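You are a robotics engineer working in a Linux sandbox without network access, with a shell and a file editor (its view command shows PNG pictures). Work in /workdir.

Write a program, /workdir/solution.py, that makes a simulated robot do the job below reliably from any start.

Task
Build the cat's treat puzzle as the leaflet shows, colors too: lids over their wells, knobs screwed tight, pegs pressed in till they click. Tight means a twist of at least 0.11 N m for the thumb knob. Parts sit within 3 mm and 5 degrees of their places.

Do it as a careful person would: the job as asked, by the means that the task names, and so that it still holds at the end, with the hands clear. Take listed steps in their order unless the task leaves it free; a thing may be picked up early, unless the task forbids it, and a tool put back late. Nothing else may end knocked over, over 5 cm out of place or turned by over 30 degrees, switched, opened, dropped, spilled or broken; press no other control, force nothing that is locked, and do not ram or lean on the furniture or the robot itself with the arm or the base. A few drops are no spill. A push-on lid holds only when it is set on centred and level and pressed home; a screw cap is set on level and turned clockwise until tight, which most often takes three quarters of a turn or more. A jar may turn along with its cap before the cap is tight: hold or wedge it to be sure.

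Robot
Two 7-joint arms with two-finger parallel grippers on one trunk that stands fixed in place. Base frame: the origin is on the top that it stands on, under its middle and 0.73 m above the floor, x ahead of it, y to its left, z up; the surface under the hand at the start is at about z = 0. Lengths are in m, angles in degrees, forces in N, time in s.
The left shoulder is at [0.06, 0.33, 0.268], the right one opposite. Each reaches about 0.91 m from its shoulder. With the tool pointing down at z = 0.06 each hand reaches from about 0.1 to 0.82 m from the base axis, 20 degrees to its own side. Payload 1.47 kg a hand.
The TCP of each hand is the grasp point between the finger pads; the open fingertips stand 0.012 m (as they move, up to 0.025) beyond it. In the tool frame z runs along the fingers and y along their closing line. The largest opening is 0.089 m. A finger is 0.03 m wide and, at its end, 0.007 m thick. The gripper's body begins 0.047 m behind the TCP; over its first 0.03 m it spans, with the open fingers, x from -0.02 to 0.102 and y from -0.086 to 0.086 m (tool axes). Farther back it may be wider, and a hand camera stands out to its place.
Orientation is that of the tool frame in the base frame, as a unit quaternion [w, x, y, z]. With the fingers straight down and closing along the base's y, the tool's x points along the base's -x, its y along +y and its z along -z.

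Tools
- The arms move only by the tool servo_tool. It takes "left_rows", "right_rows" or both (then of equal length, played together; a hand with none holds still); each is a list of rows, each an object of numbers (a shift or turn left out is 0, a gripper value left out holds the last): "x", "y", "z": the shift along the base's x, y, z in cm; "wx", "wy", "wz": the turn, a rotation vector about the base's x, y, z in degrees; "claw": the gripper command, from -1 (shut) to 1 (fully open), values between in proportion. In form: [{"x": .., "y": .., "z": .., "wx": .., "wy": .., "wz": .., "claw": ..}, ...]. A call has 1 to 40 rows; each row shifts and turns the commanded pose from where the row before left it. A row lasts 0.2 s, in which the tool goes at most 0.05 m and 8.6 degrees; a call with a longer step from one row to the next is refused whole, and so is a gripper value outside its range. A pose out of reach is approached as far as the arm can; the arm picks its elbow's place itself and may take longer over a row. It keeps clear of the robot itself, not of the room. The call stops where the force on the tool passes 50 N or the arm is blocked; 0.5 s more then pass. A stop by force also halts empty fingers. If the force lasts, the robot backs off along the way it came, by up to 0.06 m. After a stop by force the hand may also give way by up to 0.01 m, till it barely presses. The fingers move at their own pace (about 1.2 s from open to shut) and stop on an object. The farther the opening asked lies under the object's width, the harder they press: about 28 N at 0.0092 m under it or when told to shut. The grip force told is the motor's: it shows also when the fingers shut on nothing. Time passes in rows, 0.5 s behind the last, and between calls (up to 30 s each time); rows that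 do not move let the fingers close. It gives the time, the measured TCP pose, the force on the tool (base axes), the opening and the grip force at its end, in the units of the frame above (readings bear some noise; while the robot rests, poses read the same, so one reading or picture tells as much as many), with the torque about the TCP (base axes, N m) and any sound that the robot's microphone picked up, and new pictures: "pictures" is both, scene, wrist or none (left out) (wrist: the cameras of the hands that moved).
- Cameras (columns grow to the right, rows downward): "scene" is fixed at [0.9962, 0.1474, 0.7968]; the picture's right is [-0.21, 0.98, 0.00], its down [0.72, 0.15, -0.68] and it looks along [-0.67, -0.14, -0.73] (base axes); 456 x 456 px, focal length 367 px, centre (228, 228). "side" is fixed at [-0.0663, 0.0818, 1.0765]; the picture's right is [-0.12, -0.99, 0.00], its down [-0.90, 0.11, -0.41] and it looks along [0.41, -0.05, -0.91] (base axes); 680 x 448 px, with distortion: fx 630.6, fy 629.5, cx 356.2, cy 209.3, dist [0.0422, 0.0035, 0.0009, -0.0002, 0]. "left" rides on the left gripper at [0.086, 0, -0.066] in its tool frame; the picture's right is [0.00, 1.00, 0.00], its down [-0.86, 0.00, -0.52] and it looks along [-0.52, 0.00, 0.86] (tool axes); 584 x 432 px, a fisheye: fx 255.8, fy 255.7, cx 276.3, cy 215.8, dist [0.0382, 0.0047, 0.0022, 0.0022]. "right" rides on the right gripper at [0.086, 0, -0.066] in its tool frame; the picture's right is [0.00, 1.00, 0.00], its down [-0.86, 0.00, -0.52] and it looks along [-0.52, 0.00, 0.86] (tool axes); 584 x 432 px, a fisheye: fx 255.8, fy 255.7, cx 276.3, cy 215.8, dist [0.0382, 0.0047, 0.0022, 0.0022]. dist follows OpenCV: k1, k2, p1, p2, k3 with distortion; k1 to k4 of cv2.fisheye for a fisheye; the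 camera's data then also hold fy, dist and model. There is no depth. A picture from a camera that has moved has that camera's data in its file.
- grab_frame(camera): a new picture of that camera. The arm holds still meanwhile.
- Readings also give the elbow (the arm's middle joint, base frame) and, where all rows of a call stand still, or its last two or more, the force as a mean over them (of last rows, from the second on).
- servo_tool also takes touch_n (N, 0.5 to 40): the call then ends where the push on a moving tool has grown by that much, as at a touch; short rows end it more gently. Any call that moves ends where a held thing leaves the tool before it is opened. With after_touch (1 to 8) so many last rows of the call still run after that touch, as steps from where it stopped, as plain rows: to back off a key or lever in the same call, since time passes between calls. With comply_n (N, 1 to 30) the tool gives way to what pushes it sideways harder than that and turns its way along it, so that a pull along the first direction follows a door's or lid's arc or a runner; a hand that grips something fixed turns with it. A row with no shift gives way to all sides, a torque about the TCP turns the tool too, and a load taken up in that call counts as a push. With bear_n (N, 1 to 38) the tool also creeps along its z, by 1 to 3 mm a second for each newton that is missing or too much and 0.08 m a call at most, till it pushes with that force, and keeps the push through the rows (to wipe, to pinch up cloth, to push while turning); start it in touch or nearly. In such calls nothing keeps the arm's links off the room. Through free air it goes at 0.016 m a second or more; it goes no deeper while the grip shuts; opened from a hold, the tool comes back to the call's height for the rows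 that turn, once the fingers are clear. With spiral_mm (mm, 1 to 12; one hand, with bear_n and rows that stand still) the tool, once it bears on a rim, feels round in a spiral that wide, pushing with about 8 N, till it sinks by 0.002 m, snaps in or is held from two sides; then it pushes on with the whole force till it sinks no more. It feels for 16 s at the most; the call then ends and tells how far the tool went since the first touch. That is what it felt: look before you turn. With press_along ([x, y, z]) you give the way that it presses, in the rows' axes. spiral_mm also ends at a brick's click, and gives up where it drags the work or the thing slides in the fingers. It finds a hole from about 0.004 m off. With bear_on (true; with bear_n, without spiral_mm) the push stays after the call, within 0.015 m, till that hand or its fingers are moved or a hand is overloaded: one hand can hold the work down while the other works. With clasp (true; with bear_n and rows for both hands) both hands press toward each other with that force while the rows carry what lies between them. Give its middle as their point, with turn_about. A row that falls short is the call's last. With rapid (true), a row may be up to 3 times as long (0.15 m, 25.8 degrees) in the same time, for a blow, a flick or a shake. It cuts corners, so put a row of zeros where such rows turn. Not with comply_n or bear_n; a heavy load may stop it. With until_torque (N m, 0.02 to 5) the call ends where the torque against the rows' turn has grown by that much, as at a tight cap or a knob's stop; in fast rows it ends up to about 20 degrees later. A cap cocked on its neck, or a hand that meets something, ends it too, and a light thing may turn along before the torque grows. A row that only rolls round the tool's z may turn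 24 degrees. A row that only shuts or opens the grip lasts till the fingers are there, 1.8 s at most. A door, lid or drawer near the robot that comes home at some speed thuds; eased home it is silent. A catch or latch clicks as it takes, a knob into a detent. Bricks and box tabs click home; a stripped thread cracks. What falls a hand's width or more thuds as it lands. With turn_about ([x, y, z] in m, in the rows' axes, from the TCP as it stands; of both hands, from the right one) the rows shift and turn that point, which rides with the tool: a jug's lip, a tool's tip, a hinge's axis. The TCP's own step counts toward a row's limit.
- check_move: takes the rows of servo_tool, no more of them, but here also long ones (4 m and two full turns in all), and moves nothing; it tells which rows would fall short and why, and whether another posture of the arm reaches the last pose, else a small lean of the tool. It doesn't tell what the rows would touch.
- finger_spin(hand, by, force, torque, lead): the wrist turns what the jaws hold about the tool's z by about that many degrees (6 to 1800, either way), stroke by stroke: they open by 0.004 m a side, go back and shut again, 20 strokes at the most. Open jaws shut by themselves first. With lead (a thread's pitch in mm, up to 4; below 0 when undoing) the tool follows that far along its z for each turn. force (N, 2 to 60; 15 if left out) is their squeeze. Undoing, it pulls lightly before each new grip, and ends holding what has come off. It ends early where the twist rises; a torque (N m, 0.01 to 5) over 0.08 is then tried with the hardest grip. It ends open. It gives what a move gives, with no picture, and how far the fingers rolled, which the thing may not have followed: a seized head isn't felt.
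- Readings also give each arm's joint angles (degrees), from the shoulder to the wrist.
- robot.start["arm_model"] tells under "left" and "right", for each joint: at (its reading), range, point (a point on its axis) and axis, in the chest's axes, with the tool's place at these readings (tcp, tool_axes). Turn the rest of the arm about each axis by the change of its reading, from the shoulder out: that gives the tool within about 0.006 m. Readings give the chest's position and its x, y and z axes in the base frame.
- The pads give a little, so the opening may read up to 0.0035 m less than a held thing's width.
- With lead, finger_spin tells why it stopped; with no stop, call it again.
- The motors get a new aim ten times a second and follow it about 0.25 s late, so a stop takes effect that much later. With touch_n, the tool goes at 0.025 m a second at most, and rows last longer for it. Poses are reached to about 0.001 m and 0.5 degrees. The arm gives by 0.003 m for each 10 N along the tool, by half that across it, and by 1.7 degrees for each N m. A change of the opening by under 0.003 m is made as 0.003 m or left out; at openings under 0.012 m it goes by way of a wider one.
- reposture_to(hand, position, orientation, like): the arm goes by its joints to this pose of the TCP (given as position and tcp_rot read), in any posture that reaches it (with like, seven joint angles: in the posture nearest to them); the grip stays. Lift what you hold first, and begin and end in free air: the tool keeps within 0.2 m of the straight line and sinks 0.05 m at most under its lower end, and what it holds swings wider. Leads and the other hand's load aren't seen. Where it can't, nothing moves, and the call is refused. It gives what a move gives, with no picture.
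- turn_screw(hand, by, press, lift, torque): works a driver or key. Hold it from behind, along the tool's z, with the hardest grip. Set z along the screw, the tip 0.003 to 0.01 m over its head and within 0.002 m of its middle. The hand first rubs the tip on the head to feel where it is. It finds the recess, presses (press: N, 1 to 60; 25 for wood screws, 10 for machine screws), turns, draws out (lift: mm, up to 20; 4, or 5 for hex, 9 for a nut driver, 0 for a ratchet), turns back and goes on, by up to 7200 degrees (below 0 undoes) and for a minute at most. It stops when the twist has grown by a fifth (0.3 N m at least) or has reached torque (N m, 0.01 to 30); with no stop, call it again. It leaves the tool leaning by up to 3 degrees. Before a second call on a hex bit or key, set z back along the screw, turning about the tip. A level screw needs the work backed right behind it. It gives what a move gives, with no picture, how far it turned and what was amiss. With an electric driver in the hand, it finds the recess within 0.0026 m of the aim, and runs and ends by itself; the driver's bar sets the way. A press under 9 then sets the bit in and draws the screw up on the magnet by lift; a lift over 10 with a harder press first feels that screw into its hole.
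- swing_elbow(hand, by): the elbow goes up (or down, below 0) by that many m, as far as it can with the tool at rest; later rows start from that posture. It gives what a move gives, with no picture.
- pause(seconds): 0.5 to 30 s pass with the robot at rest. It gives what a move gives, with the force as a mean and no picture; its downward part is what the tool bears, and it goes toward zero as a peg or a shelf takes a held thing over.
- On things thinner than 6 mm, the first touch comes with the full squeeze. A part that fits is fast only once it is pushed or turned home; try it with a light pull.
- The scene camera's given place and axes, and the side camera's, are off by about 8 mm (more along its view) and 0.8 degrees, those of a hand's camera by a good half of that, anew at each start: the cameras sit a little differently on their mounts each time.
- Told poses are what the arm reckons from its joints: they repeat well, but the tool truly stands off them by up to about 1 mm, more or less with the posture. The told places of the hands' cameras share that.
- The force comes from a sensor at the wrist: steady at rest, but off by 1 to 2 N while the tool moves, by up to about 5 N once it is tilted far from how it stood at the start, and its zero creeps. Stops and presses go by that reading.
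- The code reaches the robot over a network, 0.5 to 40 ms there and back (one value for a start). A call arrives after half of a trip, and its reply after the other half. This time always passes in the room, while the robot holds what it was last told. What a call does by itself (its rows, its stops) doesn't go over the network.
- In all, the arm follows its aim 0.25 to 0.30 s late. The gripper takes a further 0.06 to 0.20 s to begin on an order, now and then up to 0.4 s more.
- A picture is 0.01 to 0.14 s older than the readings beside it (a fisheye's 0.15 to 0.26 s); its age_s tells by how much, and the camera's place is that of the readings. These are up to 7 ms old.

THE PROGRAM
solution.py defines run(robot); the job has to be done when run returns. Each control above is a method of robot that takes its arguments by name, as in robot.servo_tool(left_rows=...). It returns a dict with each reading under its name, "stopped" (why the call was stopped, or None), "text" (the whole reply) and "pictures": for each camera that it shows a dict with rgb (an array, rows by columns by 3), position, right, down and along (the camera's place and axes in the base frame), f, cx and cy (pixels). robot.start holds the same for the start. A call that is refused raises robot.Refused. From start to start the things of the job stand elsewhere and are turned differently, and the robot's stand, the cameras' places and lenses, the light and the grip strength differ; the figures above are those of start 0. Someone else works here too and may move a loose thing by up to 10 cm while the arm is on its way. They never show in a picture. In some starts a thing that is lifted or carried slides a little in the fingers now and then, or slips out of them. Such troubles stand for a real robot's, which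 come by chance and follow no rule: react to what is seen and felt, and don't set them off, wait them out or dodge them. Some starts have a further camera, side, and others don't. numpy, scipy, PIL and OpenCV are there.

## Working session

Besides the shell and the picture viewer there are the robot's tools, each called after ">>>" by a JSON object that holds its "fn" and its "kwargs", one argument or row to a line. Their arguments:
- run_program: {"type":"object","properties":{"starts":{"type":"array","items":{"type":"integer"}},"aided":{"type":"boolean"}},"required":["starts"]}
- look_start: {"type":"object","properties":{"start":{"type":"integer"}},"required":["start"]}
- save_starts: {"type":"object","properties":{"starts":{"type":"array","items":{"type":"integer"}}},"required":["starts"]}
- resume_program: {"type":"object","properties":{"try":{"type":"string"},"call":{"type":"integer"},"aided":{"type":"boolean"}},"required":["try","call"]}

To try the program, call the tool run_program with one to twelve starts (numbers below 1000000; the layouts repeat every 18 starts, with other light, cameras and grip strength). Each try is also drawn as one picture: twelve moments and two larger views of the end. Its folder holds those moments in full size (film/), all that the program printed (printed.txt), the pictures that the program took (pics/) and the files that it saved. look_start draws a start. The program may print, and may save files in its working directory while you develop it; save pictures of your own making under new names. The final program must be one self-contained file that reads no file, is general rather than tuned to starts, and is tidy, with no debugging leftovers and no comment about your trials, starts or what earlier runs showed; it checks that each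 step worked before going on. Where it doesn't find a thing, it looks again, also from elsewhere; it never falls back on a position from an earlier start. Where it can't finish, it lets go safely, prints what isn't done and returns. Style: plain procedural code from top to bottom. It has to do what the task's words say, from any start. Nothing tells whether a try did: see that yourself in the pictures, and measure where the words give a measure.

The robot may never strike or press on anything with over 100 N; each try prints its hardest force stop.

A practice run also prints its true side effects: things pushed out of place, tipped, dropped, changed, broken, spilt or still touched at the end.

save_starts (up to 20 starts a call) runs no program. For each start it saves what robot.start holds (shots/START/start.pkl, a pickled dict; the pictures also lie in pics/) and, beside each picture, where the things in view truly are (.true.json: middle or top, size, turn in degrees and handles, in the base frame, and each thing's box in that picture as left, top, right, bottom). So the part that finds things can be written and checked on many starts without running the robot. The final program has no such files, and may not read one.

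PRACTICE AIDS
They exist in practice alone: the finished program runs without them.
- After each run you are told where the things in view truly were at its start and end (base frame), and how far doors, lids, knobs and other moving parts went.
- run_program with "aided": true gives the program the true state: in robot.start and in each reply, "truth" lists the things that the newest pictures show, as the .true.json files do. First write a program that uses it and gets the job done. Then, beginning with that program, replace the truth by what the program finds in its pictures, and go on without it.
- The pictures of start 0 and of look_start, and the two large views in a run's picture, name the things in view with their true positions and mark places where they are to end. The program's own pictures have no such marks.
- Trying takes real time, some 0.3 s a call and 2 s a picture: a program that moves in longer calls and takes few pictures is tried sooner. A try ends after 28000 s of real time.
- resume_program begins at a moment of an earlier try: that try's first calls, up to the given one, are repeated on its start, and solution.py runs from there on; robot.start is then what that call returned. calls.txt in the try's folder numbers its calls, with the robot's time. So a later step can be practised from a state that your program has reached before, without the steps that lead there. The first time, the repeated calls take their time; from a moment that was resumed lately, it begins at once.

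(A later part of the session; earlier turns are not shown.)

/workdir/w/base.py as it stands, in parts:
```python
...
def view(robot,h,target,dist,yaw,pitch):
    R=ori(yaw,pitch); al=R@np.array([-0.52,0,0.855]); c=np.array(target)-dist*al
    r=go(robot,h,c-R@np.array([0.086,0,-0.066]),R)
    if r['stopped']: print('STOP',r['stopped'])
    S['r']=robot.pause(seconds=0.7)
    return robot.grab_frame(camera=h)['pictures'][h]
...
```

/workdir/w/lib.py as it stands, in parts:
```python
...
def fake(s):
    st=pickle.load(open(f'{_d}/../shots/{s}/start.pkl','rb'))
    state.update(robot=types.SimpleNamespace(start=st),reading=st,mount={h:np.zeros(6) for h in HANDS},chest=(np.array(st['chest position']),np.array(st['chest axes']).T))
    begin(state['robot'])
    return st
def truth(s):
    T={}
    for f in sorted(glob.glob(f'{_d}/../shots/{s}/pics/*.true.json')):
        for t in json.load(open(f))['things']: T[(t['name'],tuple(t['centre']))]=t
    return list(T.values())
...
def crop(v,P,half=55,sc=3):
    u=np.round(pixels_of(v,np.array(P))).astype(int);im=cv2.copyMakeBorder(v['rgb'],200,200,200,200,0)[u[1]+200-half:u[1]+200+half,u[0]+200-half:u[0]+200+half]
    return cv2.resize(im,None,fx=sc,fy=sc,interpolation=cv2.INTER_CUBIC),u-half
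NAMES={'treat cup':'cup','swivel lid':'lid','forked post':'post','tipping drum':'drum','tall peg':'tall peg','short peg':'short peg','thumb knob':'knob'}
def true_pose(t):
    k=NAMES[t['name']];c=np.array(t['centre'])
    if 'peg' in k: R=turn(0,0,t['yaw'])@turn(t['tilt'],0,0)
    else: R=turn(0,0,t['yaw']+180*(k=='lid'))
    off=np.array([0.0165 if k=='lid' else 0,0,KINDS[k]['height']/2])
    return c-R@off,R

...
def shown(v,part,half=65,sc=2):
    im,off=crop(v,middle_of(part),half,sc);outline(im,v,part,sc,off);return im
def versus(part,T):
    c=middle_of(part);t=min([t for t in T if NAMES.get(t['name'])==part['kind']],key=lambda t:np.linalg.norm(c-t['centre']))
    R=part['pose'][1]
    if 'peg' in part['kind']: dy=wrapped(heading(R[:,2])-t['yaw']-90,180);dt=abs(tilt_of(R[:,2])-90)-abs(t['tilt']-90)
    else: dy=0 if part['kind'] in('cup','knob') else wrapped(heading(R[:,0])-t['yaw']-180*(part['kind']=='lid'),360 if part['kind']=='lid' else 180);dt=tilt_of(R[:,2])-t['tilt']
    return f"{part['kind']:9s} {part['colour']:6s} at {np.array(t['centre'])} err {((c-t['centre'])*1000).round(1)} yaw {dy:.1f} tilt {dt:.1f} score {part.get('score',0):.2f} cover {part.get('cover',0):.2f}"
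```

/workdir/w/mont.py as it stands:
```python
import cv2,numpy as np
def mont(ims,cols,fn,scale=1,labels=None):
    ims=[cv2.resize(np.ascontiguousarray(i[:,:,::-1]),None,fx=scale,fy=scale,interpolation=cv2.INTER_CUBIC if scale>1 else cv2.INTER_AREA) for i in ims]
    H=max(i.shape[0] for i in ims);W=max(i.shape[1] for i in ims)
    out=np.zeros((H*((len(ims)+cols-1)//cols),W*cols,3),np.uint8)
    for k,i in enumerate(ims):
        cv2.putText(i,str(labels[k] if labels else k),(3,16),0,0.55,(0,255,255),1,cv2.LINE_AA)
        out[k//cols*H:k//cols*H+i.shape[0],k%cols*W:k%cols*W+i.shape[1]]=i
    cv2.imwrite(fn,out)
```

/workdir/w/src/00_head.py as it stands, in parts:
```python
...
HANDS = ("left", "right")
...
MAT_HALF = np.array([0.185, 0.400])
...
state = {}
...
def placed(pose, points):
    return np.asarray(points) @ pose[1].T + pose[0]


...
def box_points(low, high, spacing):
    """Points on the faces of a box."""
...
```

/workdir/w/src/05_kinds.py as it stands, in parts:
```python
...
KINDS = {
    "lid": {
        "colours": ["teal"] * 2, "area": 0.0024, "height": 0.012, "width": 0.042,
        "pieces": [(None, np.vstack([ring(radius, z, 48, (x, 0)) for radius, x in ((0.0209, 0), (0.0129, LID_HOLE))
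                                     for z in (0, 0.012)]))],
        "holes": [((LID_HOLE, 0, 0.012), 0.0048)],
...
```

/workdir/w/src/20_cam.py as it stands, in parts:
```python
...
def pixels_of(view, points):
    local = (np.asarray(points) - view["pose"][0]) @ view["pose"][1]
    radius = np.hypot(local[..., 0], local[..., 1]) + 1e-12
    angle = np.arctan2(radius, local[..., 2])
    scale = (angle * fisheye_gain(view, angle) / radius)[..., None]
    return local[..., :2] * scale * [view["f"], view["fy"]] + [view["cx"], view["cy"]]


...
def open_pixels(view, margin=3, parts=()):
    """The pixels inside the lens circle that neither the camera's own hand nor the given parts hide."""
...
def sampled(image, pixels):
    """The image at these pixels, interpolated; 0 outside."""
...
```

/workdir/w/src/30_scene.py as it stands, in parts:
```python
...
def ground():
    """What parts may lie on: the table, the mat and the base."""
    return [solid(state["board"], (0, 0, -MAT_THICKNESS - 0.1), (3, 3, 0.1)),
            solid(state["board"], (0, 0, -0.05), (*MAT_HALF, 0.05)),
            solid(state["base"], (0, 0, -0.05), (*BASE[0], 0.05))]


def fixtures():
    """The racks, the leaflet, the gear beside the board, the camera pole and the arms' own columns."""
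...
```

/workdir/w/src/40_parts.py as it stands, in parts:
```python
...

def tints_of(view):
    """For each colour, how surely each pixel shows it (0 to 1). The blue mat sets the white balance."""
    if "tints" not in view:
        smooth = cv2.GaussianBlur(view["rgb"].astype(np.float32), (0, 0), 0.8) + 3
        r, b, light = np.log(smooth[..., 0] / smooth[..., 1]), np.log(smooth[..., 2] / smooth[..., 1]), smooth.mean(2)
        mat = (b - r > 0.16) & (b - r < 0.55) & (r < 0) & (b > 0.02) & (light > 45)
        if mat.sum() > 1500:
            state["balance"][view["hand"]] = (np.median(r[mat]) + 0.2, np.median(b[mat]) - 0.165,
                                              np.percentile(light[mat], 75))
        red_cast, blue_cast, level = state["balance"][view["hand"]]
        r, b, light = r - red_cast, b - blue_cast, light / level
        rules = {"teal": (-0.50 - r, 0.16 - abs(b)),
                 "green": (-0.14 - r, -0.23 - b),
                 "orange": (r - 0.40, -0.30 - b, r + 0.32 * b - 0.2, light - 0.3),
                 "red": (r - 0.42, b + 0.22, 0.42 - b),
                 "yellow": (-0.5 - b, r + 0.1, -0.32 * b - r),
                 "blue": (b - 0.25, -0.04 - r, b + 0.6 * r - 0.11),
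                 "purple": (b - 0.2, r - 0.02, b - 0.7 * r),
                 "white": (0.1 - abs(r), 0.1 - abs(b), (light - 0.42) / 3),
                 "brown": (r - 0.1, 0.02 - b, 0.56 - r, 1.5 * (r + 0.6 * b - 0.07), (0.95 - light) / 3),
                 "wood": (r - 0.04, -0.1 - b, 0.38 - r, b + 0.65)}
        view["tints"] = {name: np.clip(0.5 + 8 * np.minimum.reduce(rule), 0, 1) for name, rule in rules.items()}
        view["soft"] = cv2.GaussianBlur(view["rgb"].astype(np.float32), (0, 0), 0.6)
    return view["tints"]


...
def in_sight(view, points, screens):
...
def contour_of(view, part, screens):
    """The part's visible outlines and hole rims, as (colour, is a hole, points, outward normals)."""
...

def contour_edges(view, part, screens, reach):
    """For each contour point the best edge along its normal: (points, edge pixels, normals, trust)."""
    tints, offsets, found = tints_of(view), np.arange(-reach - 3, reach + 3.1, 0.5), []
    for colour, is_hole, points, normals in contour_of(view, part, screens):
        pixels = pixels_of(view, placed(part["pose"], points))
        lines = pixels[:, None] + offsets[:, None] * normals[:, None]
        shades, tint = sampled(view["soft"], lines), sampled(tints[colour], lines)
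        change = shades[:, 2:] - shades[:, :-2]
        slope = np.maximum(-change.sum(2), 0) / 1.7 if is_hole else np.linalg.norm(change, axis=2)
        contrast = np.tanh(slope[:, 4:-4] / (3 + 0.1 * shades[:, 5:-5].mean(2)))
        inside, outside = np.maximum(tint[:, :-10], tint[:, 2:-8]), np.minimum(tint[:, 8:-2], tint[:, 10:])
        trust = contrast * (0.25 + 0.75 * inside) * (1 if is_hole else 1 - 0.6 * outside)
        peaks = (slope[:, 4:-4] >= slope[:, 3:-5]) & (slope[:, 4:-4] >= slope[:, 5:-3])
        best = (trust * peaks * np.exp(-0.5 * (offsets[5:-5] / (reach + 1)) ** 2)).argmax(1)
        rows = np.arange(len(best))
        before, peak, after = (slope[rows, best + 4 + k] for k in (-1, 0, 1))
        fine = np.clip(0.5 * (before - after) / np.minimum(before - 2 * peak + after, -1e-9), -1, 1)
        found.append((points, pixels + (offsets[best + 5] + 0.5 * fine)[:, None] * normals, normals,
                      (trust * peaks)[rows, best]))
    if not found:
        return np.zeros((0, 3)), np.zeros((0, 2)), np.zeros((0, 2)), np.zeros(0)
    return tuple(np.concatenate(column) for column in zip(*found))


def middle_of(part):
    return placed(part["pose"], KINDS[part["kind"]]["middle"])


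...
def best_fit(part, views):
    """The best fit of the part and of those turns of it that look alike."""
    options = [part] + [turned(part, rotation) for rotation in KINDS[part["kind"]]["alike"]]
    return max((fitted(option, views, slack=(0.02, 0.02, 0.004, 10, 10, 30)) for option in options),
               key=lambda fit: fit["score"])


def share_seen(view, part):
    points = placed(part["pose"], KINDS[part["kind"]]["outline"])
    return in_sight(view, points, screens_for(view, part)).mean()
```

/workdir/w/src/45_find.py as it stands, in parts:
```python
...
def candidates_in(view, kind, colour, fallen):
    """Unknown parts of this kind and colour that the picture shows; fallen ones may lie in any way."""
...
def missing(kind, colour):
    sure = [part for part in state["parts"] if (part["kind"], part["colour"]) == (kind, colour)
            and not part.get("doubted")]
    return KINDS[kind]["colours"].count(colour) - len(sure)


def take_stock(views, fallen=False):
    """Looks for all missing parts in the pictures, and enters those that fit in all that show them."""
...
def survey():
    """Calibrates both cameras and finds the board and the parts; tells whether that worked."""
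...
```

>>> {"fn": "run_program", "kwargs": {
  "starts": [1,2,3,4,6,12,17]
}}

```text
start 1: the program ran to its end; ended at 91 s after 62 calls; force stops 0; side effects: none; picture: runs/008_start1/film.png
truly, at the start (base frame, m): treat cup middle [0.142, 0.159, 0.028], turned 174.0 degrees; treat cup middle [0.198, 0.327, 0.028], turned 10.0 degrees; treat cup middle [0.171, 0.082, 0.028], turned -59.0 degrees; swivel lid middle [0.325, -0.229, 0.015], turned -90.0 degrees; swivel lid middle [0.366, -0.413, 0.013], turned -96.0 degrees; forked post middle [0.425, 0.3, 0.059], turned -90.0 degrees; forked post middle [0.425, 0.23, 0.059], turned -90.0 degrees; tipping drum middle [0.346, 0.368, 0.045], turned -21.0 degrees; tall peg middle [0.405, -0.177, 0.018], turned 117.0 degrees; short peg middle [0.55, -0.325, 0.009], turned -155.0 degrees; short peg middle [0.283, -0.304, 0.018], turned 155.0 degrees; tall peg middle [0.371, -0.33, 0.018], turned 124.0 degrees; thumb knob middle [0.263, -0.24, 0.019], turned -49.0 degrees; thumb knob middle [0.22, -0.394, 0.019], turned 23.0 degrees; puzzle base middle [0.315, 0.0, 0.033], turned -90.0 degrees; treat puzzle leaflet middle [0.607, 0.0, 0.133], turned -90.0 degrees
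truly, at the end (base frame, m): treat cup middle [0.142, 0.159, 0.028], turned 174.0 degrees; treat cup middle [0.198, 0.327, 0.028], turned 10.0 degrees; treat cup middle [0.171, 0.082, 0.028], turned -59.0 degrees; swivel lid middle [0.325, -0.229, 0.015], turned -90.0 degrees; swivel lid middle [0.366, -0.413, 0.013], turned -96.0 degrees; forked post middle [0.425, 0.3, 0.059], turned -90.0 degrees; forked post middle [0.425, 0.23, 0.059], turned -90.0 degrees; tipping drum middle [0.346, 0.368, 0.045], turned -21.0 degrees; tall peg middle [0.405, -0.177, 0.018], turned 117.0 degrees; short peg middle [0.55, -0.325, 0.009], turned -155.0 degrees; short peg middle [0.283, -0.304, 0.018], turned 155.0 degrees; tall peg middle [0.371, -0.33, 0.018], turned 124.0 degrees; thumb knob middle [0.263, -0.24, 0.019], turned -49.0 degrees; thumb knob middle [0.22, -0.394, 0.019], turned 23.0 degrees; treat puzzle leaflet middle [0.607, 0.0, 0.133], turned -90.0 degrees; puzzle base middle [0.315, 0.0, 0.033], turned -90.0 degrees
True
True {'left': array([0., 0., 0.]), 'right': array([ 0.00051675,  0.00378243, -0.00042743])} [0.31455727 0.00233822 0.03336929] [0.31159584 0.00374651 0.00894218] 85.8

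start 2: the program ran to its end; ended at 90 s after 62 calls; force stops 0; side effects: none; picture: runs/008_start2/film.png
truly, at the start (base frame, m): treat cup middle [0.227, 0.038, 0.028], turned 95.0 degrees; treat cup middle [0.29, 0.334, 0.028], turned -114.0 degrees; treat cup middle [0.218, 0.162, 0.028], turned -143.0 degrees; swivel lid middle [0.5, -0.358, 0.012], turned 172.0 degrees; swivel lid middle [0.374, -0.351, 0.015], turned 136.0 degrees; forked post middle [0.475, 0.35, 0.059], turned -90.0 degrees; forked post middle [0.475, 0.28, 0.059], turned -90.0 degrees; tipping drum middle [0.439, 0.426, 0.045], turned 179.0 degrees; tall peg middle [0.495, -0.003, 0.018], turned 155.0 degrees; short peg middle [0.517, -0.221, 0.018], turned 133.0 degrees; short peg middle [0.36, -0.278, 0.018], turned 142.0 degrees; tall peg middle [0.526, -0.283, 0.018], turned -178.0 degrees; thumb knob middle [0.195, -0.035, 0.019], turned 93.0 degrees; thumb knob middle [0.237, -0.294, 0.019], turned -18.0 degrees; puzzle base middle [0.365, 0.05, 0.033], turned -90.0 degrees; blue project board middle [0.36, 0.05, 0.013], turned -90.0 degrees
truly, at the end (base frame, m): treat cup middle [0.227, 0.038, 0.028], turned 95.0 degrees; treat cup middle [0.29, 0.334, 0.028], turned -114.0 degrees; treat cup middle [0.218, 0.162, 0.028], turned -143.0 degrees; swivel lid middle [0.5, -0.358, 0.012], turned 172.0 degrees; swivel lid middle [0.374, -0.351, 0.015], turned 136.0 degrees; forked post middle [0.475, 0.35, 0.059], turned -90.0 degrees; forked post middle [0.475, 0.28, 0.059], turned -90.0 degrees; tipping drum middle [0.439, 0.426, 0.045], turned 179.0 degrees; tall peg middle [0.495, -0.003, 0.018], turned 155.0 degrees; short peg middle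 [0.517, -0.221, 0.018], turned 133.0 degrees; short peg middle [0.36, -0.278, 0.018], turned 142.0 degrees; tall peg middle [0.526, -0.283, 0.018], turned -178.0 degrees; thumb knob middle [0.195, -0.035, 0.019], turned 93.0 degrees; thumb knob middle [0.237, -0.294, 0.019], turned -18.0 degrees; treat puzzle leaflet middle [0.657, 0.05, 0.133], turned -90.0 degrees; puzzle base middle [0.365, 0.05, 0.033], turned -90.0 degrees
True
True {'left': array([0., 0., 0.]), 'right': array([ 0.00204548,  0.00193061, -0.00017727])} [0.36568073 0.05177418 0.03342333] [0.36082945 0.05185042 0.00943684] 86.7

start 3: the program ran to its end; ended at 89 s after 62 calls; force stops 0; side effects: none; picture: runs/008_start3/film.png
truly, at the start (base frame, m): treat cup middle [0.209, 0.199, 0.028], turned -17.0 degrees; treat cup middle [0.236, 0.43, 0.028], turned 69.0 degrees; treat cup middle [0.212, 0.075, 0.028], turned -155.0 degrees; swivel lid middle [0.395, -0.2, 0.015], turned 45.0 degrees; swivel lid middle [0.397, -0.343, 0.015], turned 60.0 degrees; forked post middle [0.475, 0.35, 0.059], turned -90.0 degrees; forked post middle [0.475, 0.28, 0.059], turned -90.0 degrees; tipping drum middle [0.506, 0.429, 0.045], turned 128.0 degrees; tall peg middle [0.496, -0.046, 0.018], turned -145.0 degrees; short peg middle [0.537, -0.229, 0.018], turned 90.0 degrees; short peg middle [0.559, -0.325, 0.009], turned 103.0 degrees; tall peg middle [0.483, -0.346, 0.018], turned -103.0 degrees; thumb knob middle [0.197, -0.218, 0.019], turned -45.0 degrees; thumb knob middle [0.321, -0.316, 0.019], turned 148.0 degrees; puzzle base middle [0.365, 0.05, 0.033], turned -90.0 degrees; blue project board middle [0.36, 0.05, 0.013], turned -90.0 degrees
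truly, at the end (base frame, m): treat cup middle [0.209, 0.199, 0.028], turned -17.0 degrees; treat cup middle [0.236, 0.43, 0.028], turned 69.0 degrees; treat cup middle [0.212, 0.075, 0.028], turned -155.0 degrees; swivel lid middle [0.395, -0.2, 0.015], turned 45.0 degrees; swivel lid middle [0.397, -0.343, 0.015], turned 60.0 degrees; forked post middle [0.475, 0.35, 0.059], turned -90.0 degrees; forked post middle [0.475, 0.28, 0.059], turned -90.0 degrees; tipping drum middle [0.506, 0.429, 0.045], turned 128.0 degrees; tall peg middle [0.496, -0.046, 0.018], turned -145.0 degrees; short peg middle [0.537, -0.229, 0.018], turned 90.0 degrees; short peg middle [0.559, -0.325, 0.009], turned 103.0 degrees; tall peg middle [0.483, -0.346, 0.018], turned -103.0 degrees; thumb knob middle [0.197, -0.218, 0.019], turned -45.0 degrees; thumb knob middle [0.321, -0.316, 0.019], turned 148.0 degrees; treat puzzle leaflet middle [0.657, 0.037, 0.133], turned -90.0 degrees; puzzle base middle [0.365, 0.05, 0.033], turned -90.0 degrees
True
True {'left': array([0., 0., 0.]), 'right': array([ 0.00030956, -0.00223559, -0.00085391])} [0.36548856 0.0485005  0.0328106 ] [0.36064122 0.04887602 0.00873311] 86.0

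start 4: the program ran to its end; ended at 97 s after 64 calls; force stops 0; side effects: none; picture: runs/008_start4/film.png
truly, at the start (base frame, m): treat cup middle [0.218, 0.125, 0.028], turned -99.0 degrees; treat cup middle [0.203, 0.364, 0.028], turned -168.0 degrees; treat cup middle [0.297, 0.293, 0.028], turned 47.0 degrees; swivel lid middle [0.538, -0.354, 0.014], turned -132.0 degrees; swivel lid middle [0.395, -0.268, 0.015], turned -54.0 degrees; forked post middle [0.475, 0.35, 0.059], turned -90.0 degrees; forked post middle [0.475, 0.28, 0.059], turned -90.0 degrees; tipping drum middle [0.332, 0.377, 0.045], turned -173.0 degrees; tall peg middle [0.522, -0.047, 0.018], turned 171.0 degrees; short peg middle [0.528, -0.244, 0.018], turned 165.0 degrees; short peg middle [0.434, -0.341, 0.018], turned -30.0 degrees; tall peg middle [0.528, -0.205, 0.018], turned -71.0 degrees; thumb knob middle [0.194, -0.233, 0.019], turned 176.0 degrees; thumb knob middle [0.241, -0.322, 0.019], turned 135.0 degrees; puzzle base middle [0.365, 0.05, 0.033], turned -90.0 degrees; blue project board middle [0.36, 0.05, 0.013], turned -90.0 degrees
truly, at the end (base frame, m): treat cup middle [0.218, 0.125, 0.028], turned -99.0 degrees; treat cup middle [0.203, 0.364, 0.028], turned -168.0 degrees; treat cup middle [0.297, 0.293, 0.028], turned 47.0 degrees; swivel lid middle [0.538, -0.354, 0.014], turned -132.0 degrees; swivel lid middle [0.395, -0.268, 0.015], turned -54.0 degrees; forked post middle [0.475, 0.35, 0.059], turned -90.0 degrees; forked post middle [0.475, 0.28, 0.059], turned -90.0 degrees; tipping drum middle [0.332, 0.377, 0.045], turned -173.0 degrees; tall peg middle [0.522, -0.047, 0.018], turned 171.0 degrees; short peg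 middle [0.528, -0.244, 0.018], turned 165.0 degrees; short peg middle [0.434, -0.341, 0.018], turned -30.0 degrees; tall peg middle [0.528, -0.205, 0.018], turned -71.0 degrees; thumb knob middle [0.194, -0.233, 0.019], turned 176.0 degrees; thumb knob middle [0.241, -0.322, 0.019], turned 135.0 degrees; treat puzzle leaflet middle [0.657, 0.05, 0.133], turned -90.0 degrees; puzzle base middle [0.365, 0.05, 0.033], turned -90.0 degrees
True
True {'left': array([0., 0., 0.]), 'right': array([-0.00296281,  0.00190823, -0.00085318])} [0.36295927 0.05068251 0.03282481] [0.35575409 0.04947653 0.00857312] 92.4

start 6: the program ran to its end; ended at 89 s after 62 calls; force stops 0; side effects: none; picture: runs/008_start6/film.png
truly, at the start (base frame, m): treat cup middle [0.218, 0.038, 0.028], turned 48.0 degrees; treat cup middle [0.197, 0.316, 0.028], turned 135.0 degrees; treat cup middle [0.285, 0.386, 0.028], turned 70.0 degrees; swivel lid middle [0.375, -0.179, 0.015], turned -90.0 degrees; swivel lid middle [0.34, -0.325, 0.015], turned -157.0 degrees; forked post middle [0.475, 0.35, 0.059], turned -90.0 degrees; forked post middle [0.475, 0.28, 0.059], turned -90.0 degrees; tipping drum middle [0.393, 0.32, 0.045], turned -90.0 degrees; tall peg middle [0.517, 0.028, 0.018], turned 128.0 degrees; short peg middle [0.441, -0.285, 0.018], turned 98.0 degrees; short peg middle [0.523, -0.304, 0.018], turned -179.0 degrees; tall peg middle [0.588, -0.348, 0.009], turned 174.0 degrees; thumb knob middle [0.232, -0.194, 0.019], turned -15.0 degrees; thumb knob middle [0.22, -0.292, 0.019], turned -88.0 degrees; puzzle base middle [0.365, 0.05, 0.033], turned -90.0 degrees; treat puzzle leaflet middle [0.657, 0.05, 0.133], turned -90.0 degrees
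truly, at the end (base frame, m): treat cup middle [0.218, 0.038, 0.028], turned 48.0 degrees; treat cup middle [0.197, 0.316, 0.028], turned 135.0 degrees; treat cup middle [0.285, 0.386, 0.028], turned 70.0 degrees; swivel lid middle [0.375, -0.179, 0.015], turned -90.0 degrees; swivel lid middle [0.34, -0.325, 0.015], turned -157.0 degrees; forked post middle [0.475, 0.35, 0.059], turned -90.0 degrees; forked post middle [0.475, 0.28, 0.059], turned -90.0 degrees; tipping drum middle [0.393, 0.32, 0.045], turned -90.0 degrees; tall peg middle [0.517, 0.028, 0.018], turned 128.0 degrees; short peg middle [0.441, -0.285, 0.018], turned 98.0 degrees; short peg middle [0.523, -0.304, 0.018], turned -179.0 degrees; tall peg middle [0.588, -0.348, 0.009], turned 174.0 degrees; thumb knob middle [0.232, -0.194, 0.019], turned -15.0 degrees; thumb knob middle [0.22, -0.292, 0.019], turned -88.0 degrees; treat puzzle leaflet middle [0.657, 0.05, 0.133], turned -90.0 degrees; puzzle base middle [0.365, 0.05, 0.033], turned -90.0 degrees
True
True {'left': array([0., 0., 0.]), 'right': array([-0.0025892 ,  0.00227352, -0.00017068])} [0.36417599 0.05102321 0.03310789] [0.36002804 0.05049759 0.0092552 ] 85.5

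start 12: the program ran to its end; ended at 90 s after 62 calls; force stops 0; side effects: none; picture: runs/008_start12/film.png
truly, at the start (base frame, m): treat cup middle [0.187, 0.255, 0.028], turned 114.0 degrees; treat cup middle [0.311, 0.465, 0.025], turned 177.0 degrees; treat cup middle [0.211, 0.418, 0.028], turned -89.0 degrees; swivel lid middle [0.322, -0.221, 0.015], turned 102.0 degrees; swivel lid middle [0.358, -0.365, 0.012], turned 40.0 degrees; forked post middle [0.475, 0.35, 0.059], turned -90.0 degrees; forked post middle [0.475, 0.28, 0.059], turned -90.0 degrees; tipping drum middle [0.522, 0.432, 0.045], turned -84.0 degrees; tall peg middle [0.521, -0.142, 0.018], turned 155.0 degrees; short peg middle [0.386, -0.239, 0.018], turned 142.0 degrees; short peg middle [0.417, -0.182, 0.018], turned 88.0 degrees; tall peg middle [0.538, -0.274, 0.018], turned 171.0 degrees; thumb knob middle [0.251, -0.157, 0.019], turned -132.0 degrees; thumb knob middle [0.265, -0.298, 0.019], turned 47.0 degrees; puzzle base middle [0.365, 0.05, 0.033], turned -90.0 degrees; blue project board middle [0.36, 0.05, 0.013], turned -90.0 degrees
truly, at the end (base frame, m): treat cup middle [0.187, 0.255, 0.028], turned 114.0 degrees; treat cup middle [0.311, 0.465, 0.025], turned 177.0 degrees; treat cup middle [0.211, 0.418, 0.028], turned -89.0 degrees; swivel lid middle [0.322, -0.221, 0.015], turned 102.0 degrees; swivel lid middle [0.358, -0.365, 0.012], turned 40.0 degrees; forked post middle [0.475, 0.35, 0.059], turned -90.0 degrees; forked post middle [0.475, 0.28, 0.059], turned -90.0 degrees; tipping drum middle [0.522, 0.432, 0.045], turned -84.0 degrees; tall peg middle [0.521, -0.142, 0.018], turned 155.0 degrees; short peg middle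 [0.386, -0.239, 0.018], turned 142.0 degrees; short peg middle [0.417, -0.182, 0.018], turned 88.0 degrees; tall peg middle [0.538, -0.274, 0.018], turned 171.0 degrees; thumb knob middle [0.251, -0.157, 0.019], turned -132.0 degrees; thumb knob middle [0.265, -0.298, 0.019], turned 47.0 degrees; treat puzzle leaflet middle [0.657, 0.05, 0.133], turned -90.0 degrees; puzzle base middle [0.365, 0.05, 0.033], turned -90.0 degrees
True
True {'left': array([0., 0., 0.]), 'right': array([ 0.00268119,  0.00130564, -0.0003051 ])} [0.36640129 0.05130699 0.03302425] [0.36259648 0.05184343 0.00914013] 86.9

start 17: the program ran to its end; ended at 89 s after 62 calls; force stops 0; side effects: none; picture: runs/008_start17/film.png
truly, at the start (base frame, m): treat cup middle [0.212, 0.23, 0.028], turned 18.0 degrees; treat cup middle [0.229, 0.408, 0.026], turned -113.0 degrees; treat cup middle [0.201, 0.149, 0.028], turned -33.0 degrees; swivel lid middle [0.346, -0.228, 0.015], turned -69.0 degrees; swivel lid middle [0.418, -0.365, 0.015], turned -154.0 degrees; forked post middle [0.475, 0.3, 0.059], turned -90.0 degrees; forked post middle [0.475, 0.23, 0.059], turned -90.0 degrees; tipping drum middle [0.327, 0.261, 0.045], turned 141.0 degrees; tall peg middle [0.493, -0.009, 0.018], turned -175.0 degrees; short peg middle [0.439, -0.278, 0.018], turned 170.0 degrees; short peg middle [0.53, -0.285, 0.018], turned 107.0 degrees; tall peg middle [0.524, -0.382, 0.018], turned 96.0 degrees; thumb knob middle [0.191, -0.086, 0.019], turned 36.0 degrees; thumb knob middle [0.299, -0.372, 0.019], turned 46.0 degrees; puzzle base middle [0.365, 0.0, 0.033], turned -90.0 degrees; blue project board middle [0.36, 0.0, 0.013], turned -90.0 degrees
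truly, at the end (base frame, m): treat cup middle [0.212, 0.23, 0.028], turned 18.0 degrees; treat cup middle [0.229, 0.408, 0.026], turned -113.0 degrees; treat cup middle [0.201, 0.149, 0.028], turned -33.0 degrees; swivel lid middle [0.346, -0.228, 0.015], turned -69.0 degrees; swivel lid middle [0.418, -0.365, 0.015], turned -154.0 degrees; forked post middle [0.475, 0.3, 0.059], turned -90.0 degrees; forked post middle [0.475, 0.23, 0.059], turned -90.0 degrees; tipping drum middle [0.327, 0.261, 0.045], turned 141.0 degrees; tall peg middle [0.493, -0.009, 0.018], turned -175.0 degrees; short peg middle [0.439, -0.278, 0.018], turned 170.0 degrees; short peg middle [0.53, -0.285, 0.018], turned 107.0 degrees; tall peg middle [0.524, -0.382, 0.018], turned 96.0 degrees; thumb knob middle [0.191, -0.086, 0.019], turned 36.0 degrees; thumb knob middle [0.299, -0.372, 0.019], turned 46.0 degrees; treat puzzle leaflet middle [0.657, 0.0, 0.133], turned -90.0 degrees; puzzle base middle [0.365, 0.0, 0.033], turned -90.0 degrees
True
True {'left': array([0., 0., 0.]), 'right': array([2.34107314e-03, 3.77306545e-04, 1.34504596e-05])} [0.36563114 0.00077129 0.03332432] [0.36104977 0.00111239 0.0092913 ] 85.2
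```

```bash
cd /workdir/w; cat >> lib.py <<'E'
def load_survey(s):
    fake(s);V,st=pickle.load(open(f'{_d}/../runs/008_start{s}/survey.pkl','rb'));state.update(st);return V
E
cat > t11.py <<'E'
from lib import *
import sys
for s in map(int,sys.argv[1:]):
    V=load_survey(s);T=truth(s);t0=time.time();take_stock(V);print(s,len(V),len(state['parts']),round(time.time()-t0,1))
    for p in state['parts']:
        l=versus(p,T);e=min(np.linalg.norm(middle_of(p)-t['centre']) for t in T if NAMES.get(t['name'])==p['kind'])
        y=float(l.split('yaw')[1].split()[0]);ti=float(l.split('tilt')[1].split()[0])
        if e>0.0045 or abs(y)>4 or abs(ti)>4 or p['score']<0.42: print('  ',l)
    print('  missing',[(k,c) for k in KINDS for c in set(KINDS[k]['colours']) if missing(k,c)])
E
python3 t11.py 1 2 3 4 > o1 & python3 t11.py 6 12 17 > o2; wait; cat o1 o2
```

```text
1 14 14 15.6
  missing []
2 14 13 12.4
   lid       teal   at [ 0.374 -0.351  0.015] err [1.2 2.1 1.4] yaw 1.1 tilt 5.0 score 0.72 cover 0.00
   cup       blue   at [0.218 0.162 0.028] err [-1.8  3.2 -1.6] yaw 0.0 tilt 2.9 score 0.33 cover 0.00
   short peg orange at [ 0.36  -0.278  0.018] err [0.8 1.  1.3] yaw 6.9 tilt 1.6 score 0.78 cover 0.00
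   short peg orange at [ 0.517 -0.221  0.018] err [0.6 1.2 0.5] yaw 6.4 tilt 1.0 score 0.76 cover 0.00
   post      brown  at [0.475 0.28  0.059] err [ 0.9  1.8 -0.9] yaw -1.3 tilt 0.2 score 0.33 cover 0.00
   post      brown  at [0.475 0.35  0.059] err [ 1.3  1.6 -1.3] yaw -4.2 tilt 0.3 score 0.37 cover 0.00
  missing [('drum', 'white')]
3 14 14 13.1
   cup       yellow at [0.236 0.43  0.028] err [ 0.6 -1.1 -1.9] yaw 0.0 tilt 10.6 score 0.33 cover 0.00
   short peg orange at [ 0.559 -0.325  0.009] err [ 0.6 -1.3 -2.3] yaw 89.7 tilt 2.5 score 0.53 cover 0.00
  missing []
4 14 14 16.7
   knob      white  at [ 0.241 -0.322  0.019] err [-0.9 -0.2 -0.2] yaw 0.0 tilt 5.8 score 0.63 cover 0.00
   cup       yellow at [0.203 0.364 0.028] err [-4.4 -3.4 -1.6] yaw 0.0 tilt 10.2 score 0.40 cover 0.00
   post      brown  at [0.475 0.35  0.059] err [-3.7  0.8 -0.4] yaw -5.9 tilt 3.8 score 0.39 cover 0.00
  missing []
6 14 14 16.2
   short peg orange at [ 0.441 -0.285  0.018] err [-0.9  0.2  0.1] yaw 74.9 tilt 0.5 score 0.75 cover 0.00
   short peg orange at [ 0.523 -0.304  0.018] err [-1.   0.4 -0.2] yaw -80.7 tilt 0.9 score 0.71 cover 0.00
   tall peg  green  at [0.517 0.028 0.018] err [-1.   0.2  0.1] yaw 53.6 tilt 0.7 score 0.71 cover 0.00
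  missing []
12 14 14 16.5
   knob      white  at [ 0.251 -0.157  0.019] err [1.6 1.1 0.7] yaw 0.0 tilt 4.7 score 0.72 cover 0.00
  missing []
17 14 14 14.2
   knob      white  at [ 0.299 -0.372  0.019] err [0.8 0.5 1. ] yaw 0.0 tilt 5.3 score 0.73 cover 0.00
   cup       yellow at [0.229 0.408 0.026] err [1.3 0.6 1.6] yaw 0.0 tilt 5.9 score 0.48 cover 0.00
  missing []
```

```bash
cd /workdir/w; cat > t12.py <<'E'
from lib import *
ims=[]
for s,k,c,xy in[(2,'drum','white',(0.439,.426)),(3,'cup','yellow',(.236,.43)),(4,'cup','yellow',(.203,.364)),(2,'cup','blue',(.218,.162))]:
    V=load_survey(s);T=truth(s)
    t=min(T,key=lambda t:np.linalg.norm(np.array(t['centre'][:2])-xy));p={'kind':k,'colour':c,'pose':true_pose(t)}
    W=sorted([v for v in V if share_seen(v,p)>.5],key=lambda v:np.linalg.norm(v['pose'][0]-middle_of(p)))[:3]
    f=best_fit(p,W);print(versus(f,T),np.round(f['scores'],2),[[(round(x['score'],2),round(x['cover'],2)) for x in candidates_in(v,k,c,False)] for v in W])
    for v in W:
        ims.append(shown(v,f,50,3));w=dict(v,rgb=(np.dstack([tints_of(v)[c]]*3)*255).astype(np.uint8));ims.append(crop(w,middle_of(f),50,3)[0])
mont(ims,6,'v.png')
E
python3 t12.py
```

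```text
drum      white  at [0.439 0.426 0.045] err [0.6 1.2 0.1] yaw 0.0 tilt 0.2 score 0.45 cover 0.00 [0.39 0.39 0.5 ] [[], [], [(0.48, np.float64(0.69))]]
cup       yellow at [0.236 0.43  0.028] err [ 0.6 -1.4 -1.7] yaw 0.0 tilt 11.1 score 0.33 cover 0.00 [0.38 0.23 0.3 ] [[(0.49, np.float64(0.41))], [], [(0.34, np.float64(0.64))]]
cup       yellow at [0.203 0.364 0.028] err [-4.3 -3.4 -1.7] yaw 0.0 tilt 9.7 score 0.40 cover 0.00 [0.65 0.21 0.17] [[(0.58, np.float64(0.77))], [], [(0.29, np.float64(0.53)), (0.24, np.float64(0.52))]]
cup       blue   at [0.218 0.162 0.028] err [-1.7  3.  -1.4] yaw 0.0 tilt 3.1 score 0.31 cover 0.00 [0.18 0.59 0.15] [[], [(0.62, np.float64(0.87))], []]
```

View /workdir/w/v.png

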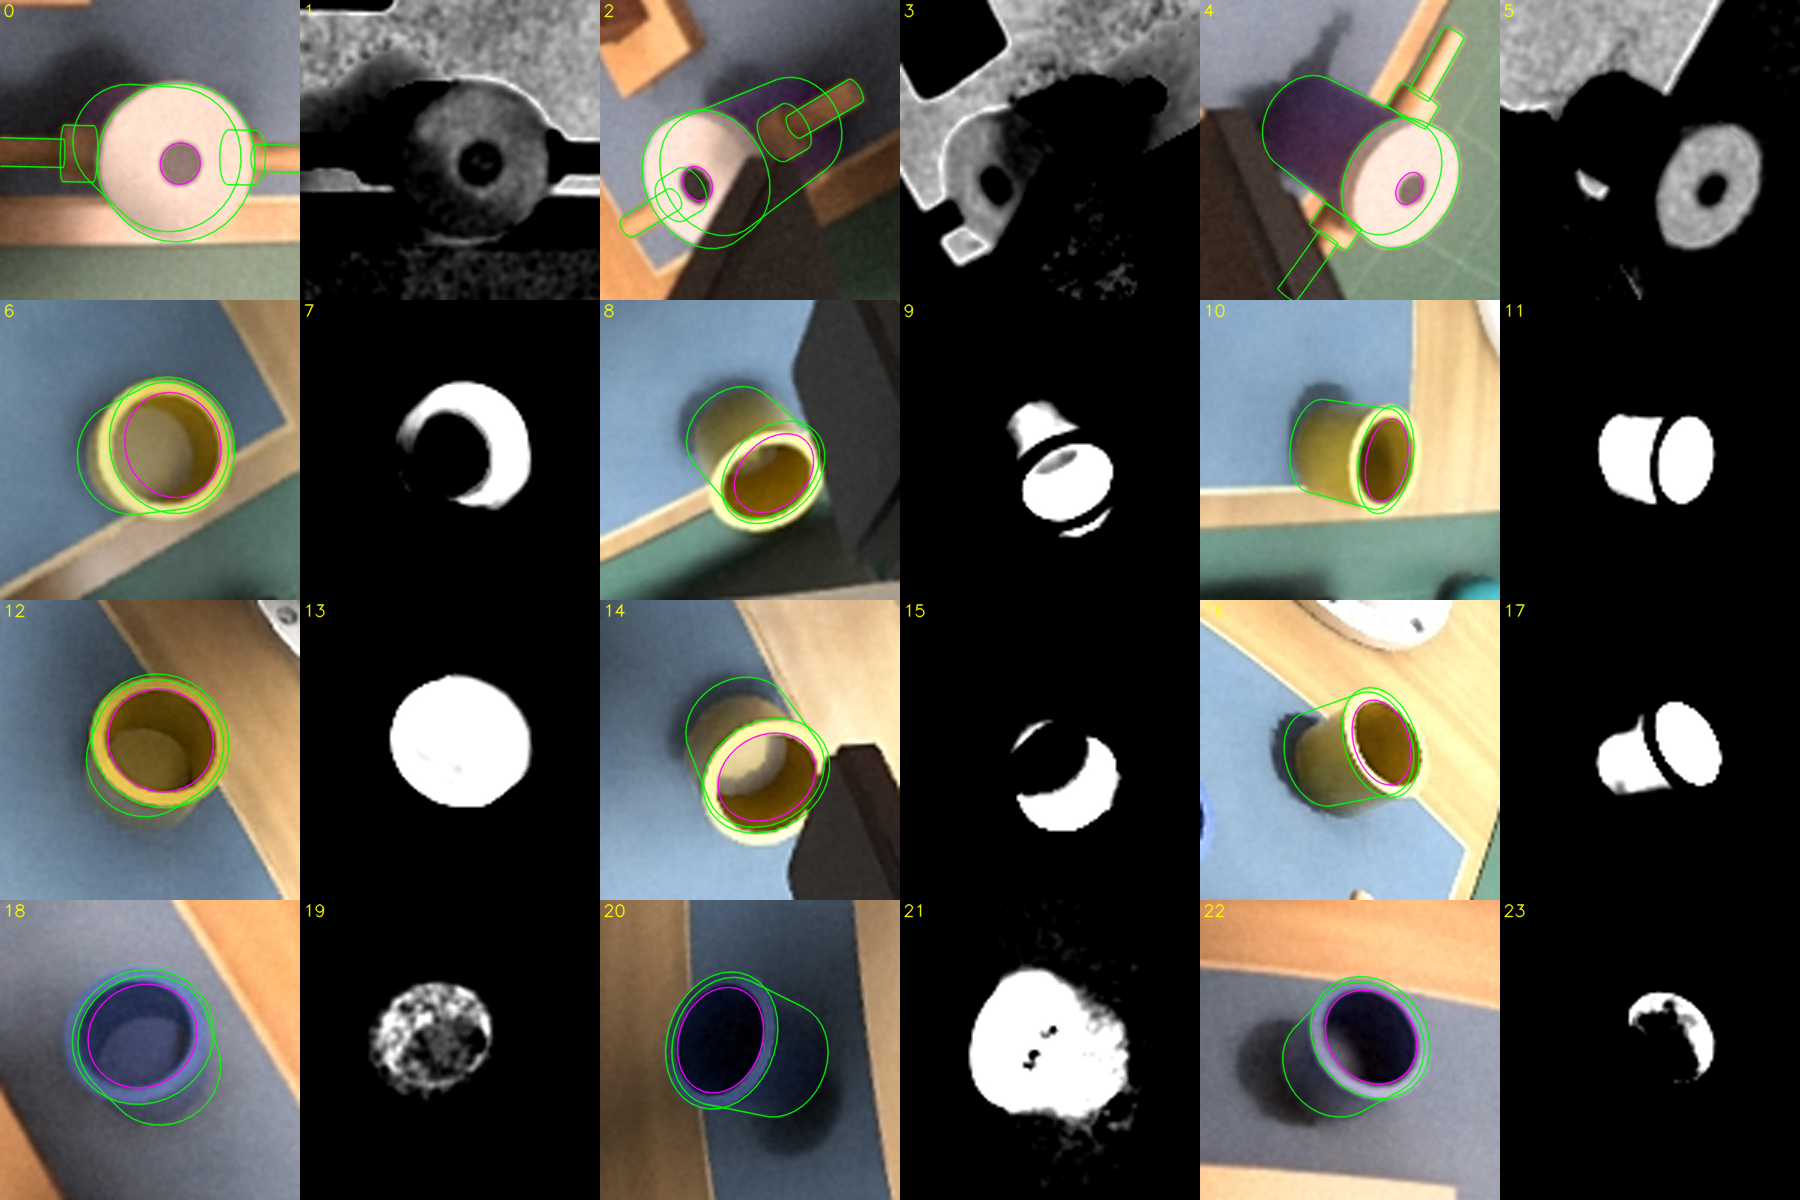

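```bash
cd /workdir/w; cat > t13.py <<'E'
from lib import *
for s in (1,2,3,4,6,12,17):
    V=load_survey(s);out={h:[] for h in HANDS}
    for v in V:
        g=np.stack(np.meshgrid(np.arange(-.17,.171,.01),np.arange(-.38,.381,.01),[0]),-1).reshape(-1,3);P=placed(state['board'],g)+[0,0,.001]
        P=P[in_sight(v,P,ground()[2:]+fixtures()[:3])&(np.linalg.norm(P-v['pose'][0],axis=1)<.4)];px=pixels_of(v,P);px=px[sampled(open_pixels(v),px)>.9]
        c=sampled(cv2.GaussianBlur(v['rgb'],(0,0),1),px)+3
        out[v['hand']].append((np.median(np.log(c[:,0]/c[:,1])),np.median(np.log(c[:,2]/c[:,1])),np.percentile(c.mean(1),75)/100))
    for h in HANDS: print(s,h,*[np.array(out[h])[:,k].round(2) for k in range(3)])
E
python3 t13.py
```

```text
1 left [-0.14 -0.15 -0.14 -0.14 -0.14 -0.14 -0.15] [0.14 0.14 0.14 0.14 0.13 0.14 0.14] [1.68 1.64 1.59 1.91 1.85 1.26 1.29]
1 right [-0.22 -0.22 -0.21 -0.22 -0.22 -0.22 -0.22] [0.2  0.2  0.19 0.21 0.2  0.2  0.2 ] [1.33 1.36 1.37 1.28 1.4  1.36 1.5 ]
2 left [-0.01 -0.03 -0.01 -0.02 -0.02 -0.02 -0.02] [0.08 0.08 0.08 0.08 0.08 0.08 0.08] [1.61 1.45 1.45 1.61 1.56 1.54 1.68]
2 right [-0.18 -0.18 -0.17 -0.18 -0.18 -0.18 -0.18] [0.16 0.16 0.15 0.17 0.17 0.17 0.17] [1.29 1.06 1.29 1.18 1.26 1.16 1.19]
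3 left [-0.2  -0.22 -0.21 -0.2  -0.21 -0.2  -0.2 ] [0.15 0.16 0.15 0.15 0.16 0.16 0.15] [1.55 1.28 1.23 1.5  1.4  1.61 1.69]
3 right [-0.15 -0.15 -0.13 -0.16 -0.16 -0.16 -0.16] [0.12 0.11 0.09 0.12 0.12 0.12 0.12] [1.03 0.93 1.06 0.99 1.01 0.87 0.93]
4 left [-0.17 -0.18 -0.17 -0.17 -0.17 -0.18 -0.17] [0.13 0.13 0.13 0.14 0.14 0.14 0.13] [1.72 1.59 1.47 1.64 1.8  1.41 1.85]
4 right [-0.16 -0.15 -0.15 -0.16 -0.16 -0.16 -0.16] [0.15 0.13 0.14 0.13 0.13 0.13 0.13] [1.12 1.21 1.39 1.51 1.51 1.53 1.37]
6 left [-0.14 -0.15 -0.15 -0.14 -0.15 -0.14 -0.14] [0.12 0.12 0.12 0.12 0.12 0.12 0.12] [1.62 1.46 1.33 1.48 1.62 1.47 1.72]
6 right [-0.17 -0.16 -0.15 -0.17 -0.18 -0.18 -0.17] [0.13 0.13 0.11 0.14 0.14 0.14 0.14] [1.15 0.82 1.12 1.02 1.05 0.94 1.02]
12 left [-0.16 -0.17 -0.16 -0.16 -0.16 -0.16 -0.16] [0.15 0.15 0.14 0.15 0.15 0.15 0.14] [1.57 1.37 1.42 1.52 1.62 1.52 1.74]
12 right [-0.16 -0.16 -0.15 -0.16 -0.16 -0.16 -0.16] [0.12 0.12 0.11 0.13 0.13 0.12 0.12] [1.12 1.03 1.13 1.1  1.02 1.02 1.03]
17 left [-0.16 -0.17 -0.16 -0.16 -0.16 -0.16 -0.17] [0.14 0.14 0.14 0.14 0.14 0.14 0.14] [1.55 1.47 1.52 1.52 1.69 1.61 1.07]
17 right [-0.19 -0.19 -0.18 -0.2  -0.2  -0.2  -0.2 ] [0.18 0.18 0.16 0.18 0.18 0.18 0.18] [1.34 1.27 1.57 1.28 1.21 1.2  1.18]
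```

```bash
cd /workdir/w; python3 - <<'E'
s=open('src/40_parts.py').read()
a=s.index("def tints_of");b=s.index("        rules = {")
s=s[:a]+'''def mat_pixels(view):
    """Pixels that show the mat, but for the few on parts that lie there."""
    grid = box_points((*(0.015 - MAT_HALF), 0.001), (*(MAT_HALF - 0.015), 0.001), 0.01)
    points = placed(state["board"], grid)
    points = points[np.linalg.norm(points - view["pose"][0], axis=1) < 0.4]
    pixels = pixels_of(view, points[in_sight(view, points, ground()[2:] + fixtures()[:3])])
    return pixels[sampled(open_pixels(view), pixels) > 0.9]


def tints_of(view):
    """For each colour, how surely each pixel shows it (0 to 1). The blue mat sets the white balance."""
    if "tints" not in view:
        smooth = cv2.GaussianBlur(view["rgb"].astype(np.float32), (0, 0), 0.8) + 3
        r, b, light = np.log(smooth[..., 0] / smooth[..., 1]), np.log(smooth[..., 2] / smooth[..., 1]), smooth.mean(2)
        mat = mat_pixels(view)
        if len(mat) > 300:
            state["balance"][view["hand"]] = (np.median(sampled(r, mat)) + 0.2, np.median(sampled(b, mat)) - 0.165,
                                              np.percentile(sampled(light, mat), 75))
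        red_cast, blue_cast, level = state["balance"][view["hand"]]
        r, b, light = r - red_cast, b - blue_cast, light / level
'''+s[b:]
a=s.index("def contour_edges");b=s.index("def middle_of")
s=s[:a]+'''def edge_profiles(view, part, screens, offsets):
    """The contour's points, pixels and normals, and along each normal the slope and its trust as the part's edge."""
    tints, wider, found = tints_of(view), np.arange(offsets[0] - 2.5, offsets[-1] + 2.6, 0.5), []
    for colour, is_hole, points, normals in contour_of(view, part, screens):
        pixels = pixels_of(view, placed(part["pose"], points))
        lines = pixels[:, None] + wider[:, None] * normals[:, None]
        shades, tint = sampled(view["soft"], lines), sampled(tints[colour], lines)
        change = (shades[:, 2:] - shades[:, :-2])[:, 4:-4]
        slope = np.maximum(-change.sum(2), 0) / 1.7 if is_hole else np.linalg.norm(change, axis=2)
        contrast = np.tanh(slope / (3 + 0.1 * shades[:, 5:-5].mean(2)))
        inside, outside = np.maximum(tint[:, :-10], tint[:, 2:-8]), np.minimum(tint[:, 8:-2], tint[:, 10:])
        trust = contrast * (0.25 + 0.75 * inside) * (1 if is_hole else 1 - 0.6 * outside)
        found.append((points, pixels, normals, slope, trust))
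    return [np.concatenate(column) for column in zip(*found)]


def common_shift(normals, trust, offsets):
    """How far along each normal the edge lies for that shift of the whole contour which suits most."""
    steps = np.arange(offsets[1], offsets[-1])
    shifts = np.stack(np.meshgrid(steps, steps), -1).reshape(-1, 2)
    shifts = shifts[np.linalg.norm(shifts, axis=1) <= offsets[-2]]
    broad = cv2.GaussianBlur(trust.astype(np.float32), (13, 1), 2.0)
    columns = np.round(2 * (shifts @ normals.T - offsets[0])).astype(int)
    support = broad[np.arange(len(normals)), columns].sum(1) * (1 - 0.1 * (shifts ** 2).sum(1) / offsets[-1] ** 2)
    return normals @ shifts[support.argmax()]


def contour_edges(view, part, screens, reach):
    """For each contour point the best edge along its normal: (points, edge pixels, normals, trust)."""
    offsets = np.arange(-reach - 0.5, reach + 0.6, 0.5)
    profiles = edge_profiles(view, part, screens, offsets)
    if not profiles:
        return np.zeros((0, 3)), np.zeros((0, 2)), np.zeros((0, 2)), np.zeros(0)
    points, pixels, normals, slope, trust = profiles
    trust = trust * (slope >= np.roll(slope, 1, 1)) * (slope >= np.roll(slope, -1, 1))
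    trust[:, [0, -1]] = 0
    expected = common_shift(normals, trust, offsets)[:, None] if reach > 3 else 0
    best = (trust * np.exp(-0.5 * ((offsets - expected) / 3) ** 2))[:, 1:-1].argmax(1) + 1
    rows = np.arange(len(best))
    before, peak, after = (slope[rows, best + k] for k in (-1, 0, 1))
    fine = np.clip(0.5 * (before - after) / np.minimum(before - 2 * peak + after, -1e-9), -1, 1)
    return points, pixels + (offsets[best] + 0.5 * fine)[:, None] * normals, normals, trust[rows, best]


'''+s[b:]
open('src/40_parts.py','w').write(s)
E
sed -i 's/if e>0.0045 or abs(y)>4 or/if e>0.0045 or (abs(y)>4 and "peg" not in l) or/' t11.py
python3 t11.py 1 2 3 4 > o1 & python3 t11.py 6 12 17 > o2; wait; cat o1 o2; python3 t12.py
```

```text
1 14 14 15.3
  missing []
2 14 14 12.6
   lid       teal   at [ 0.374 -0.351  0.015] err [1.3 2.2 0.9] yaw 1.0 tilt 6.2 score 0.73 cover 0.00
   cup       yellow at [0.29  0.334 0.028] err [ 1.   2.  -4.7] yaw 0.0 tilt 2.9 score 0.35 cover 0.00
  missing []
3 14 14 13.0
   cup       yellow at [0.236 0.43  0.028] err [ 0.7 -1.4 -1.8] yaw 0.0 tilt 11.2 score 0.33 cover 0.00
   short peg orange at [ 0.559 -0.325  0.009] err [ 0.7 -1.4 -2.5] yaw 89.4 tilt 4.3 score 0.54 cover 0.00
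  missing []
4 14 14 16.2
   cup       yellow at [0.203 0.364 0.028] err [-4.1 -3.  -2.3] yaw 0.0 tilt 7.8 score 0.39 cover 0.00
  missing []
6 14 14 15.8
  missing []
12 14 14 16.2
   knob      white  at [ 0.251 -0.157  0.019] err [1.7 1.  0.8] yaw 0.0 tilt 5.5 score 0.72 cover 0.00
   cup       yellow at [0.311 0.465 0.025] err [ 2.7  8.1 -4.6] yaw 0.0 tilt -6.7 score 0.44 cover 0.00
  missing []
17 14 14 14.6
   knob      white  at [ 0.299 -0.372  0.019] err [0.8 0.5 0.9] yaw 0.0 tilt 5.2 score 0.72 cover 0.00
   cup       yellow at [0.229 0.408 0.026] err [1.4 0.5 2.2] yaw 0.0 tilt 5.0 score 0.49 cover 0.00
  missing []
drum      white  at [0.439 0.426 0.045] err [ 0.5  1.3 -0.2] yaw -0.2 tilt 0.4 score 0.60 cover 0.00 [0.61 0.59 0.5 ] [[(0.61, np.float64(0.83))], [(0.59, np.float64(0.77)), (0.21, np.float64(0.62))], [(0.53, np.float64(0.47)), (0.52, np.float64(0.48))]]
cup       yellow at [0.236 0.43  0.028] err [ 0.4 -1.4 -2.3] yaw 0.0 tilt 11.6 score 0.33 cover 0.00 [0.37 0.23 0.3 ] [[(0.49, np.float64(0.41))], [], [(0.32, np.float64(0.65))]]
cup       yellow at [0.203 0.364 0.028] err [-4.2 -2.5 -2.7] yaw 0.0 tilt 6.1 score 0.39 cover 0.00 [0.65 0.19 0.17] [[(0.57, np.float64(0.77))], [], [(0.29, np.float64(0.56)), (0.22, np.float64(0.53))]]
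cup       blue   at [0.218 0.162 0.028] err [0.5 1.7 1.1] yaw 0.0 tilt 1.3 score 0.57 cover 0.00 [0.52 0.62 0.5 ] [[(0.54, np.float64(0.93))], [(0.62, np.float64(0.87))], [(0.5, np.float64(0.66))]]
```

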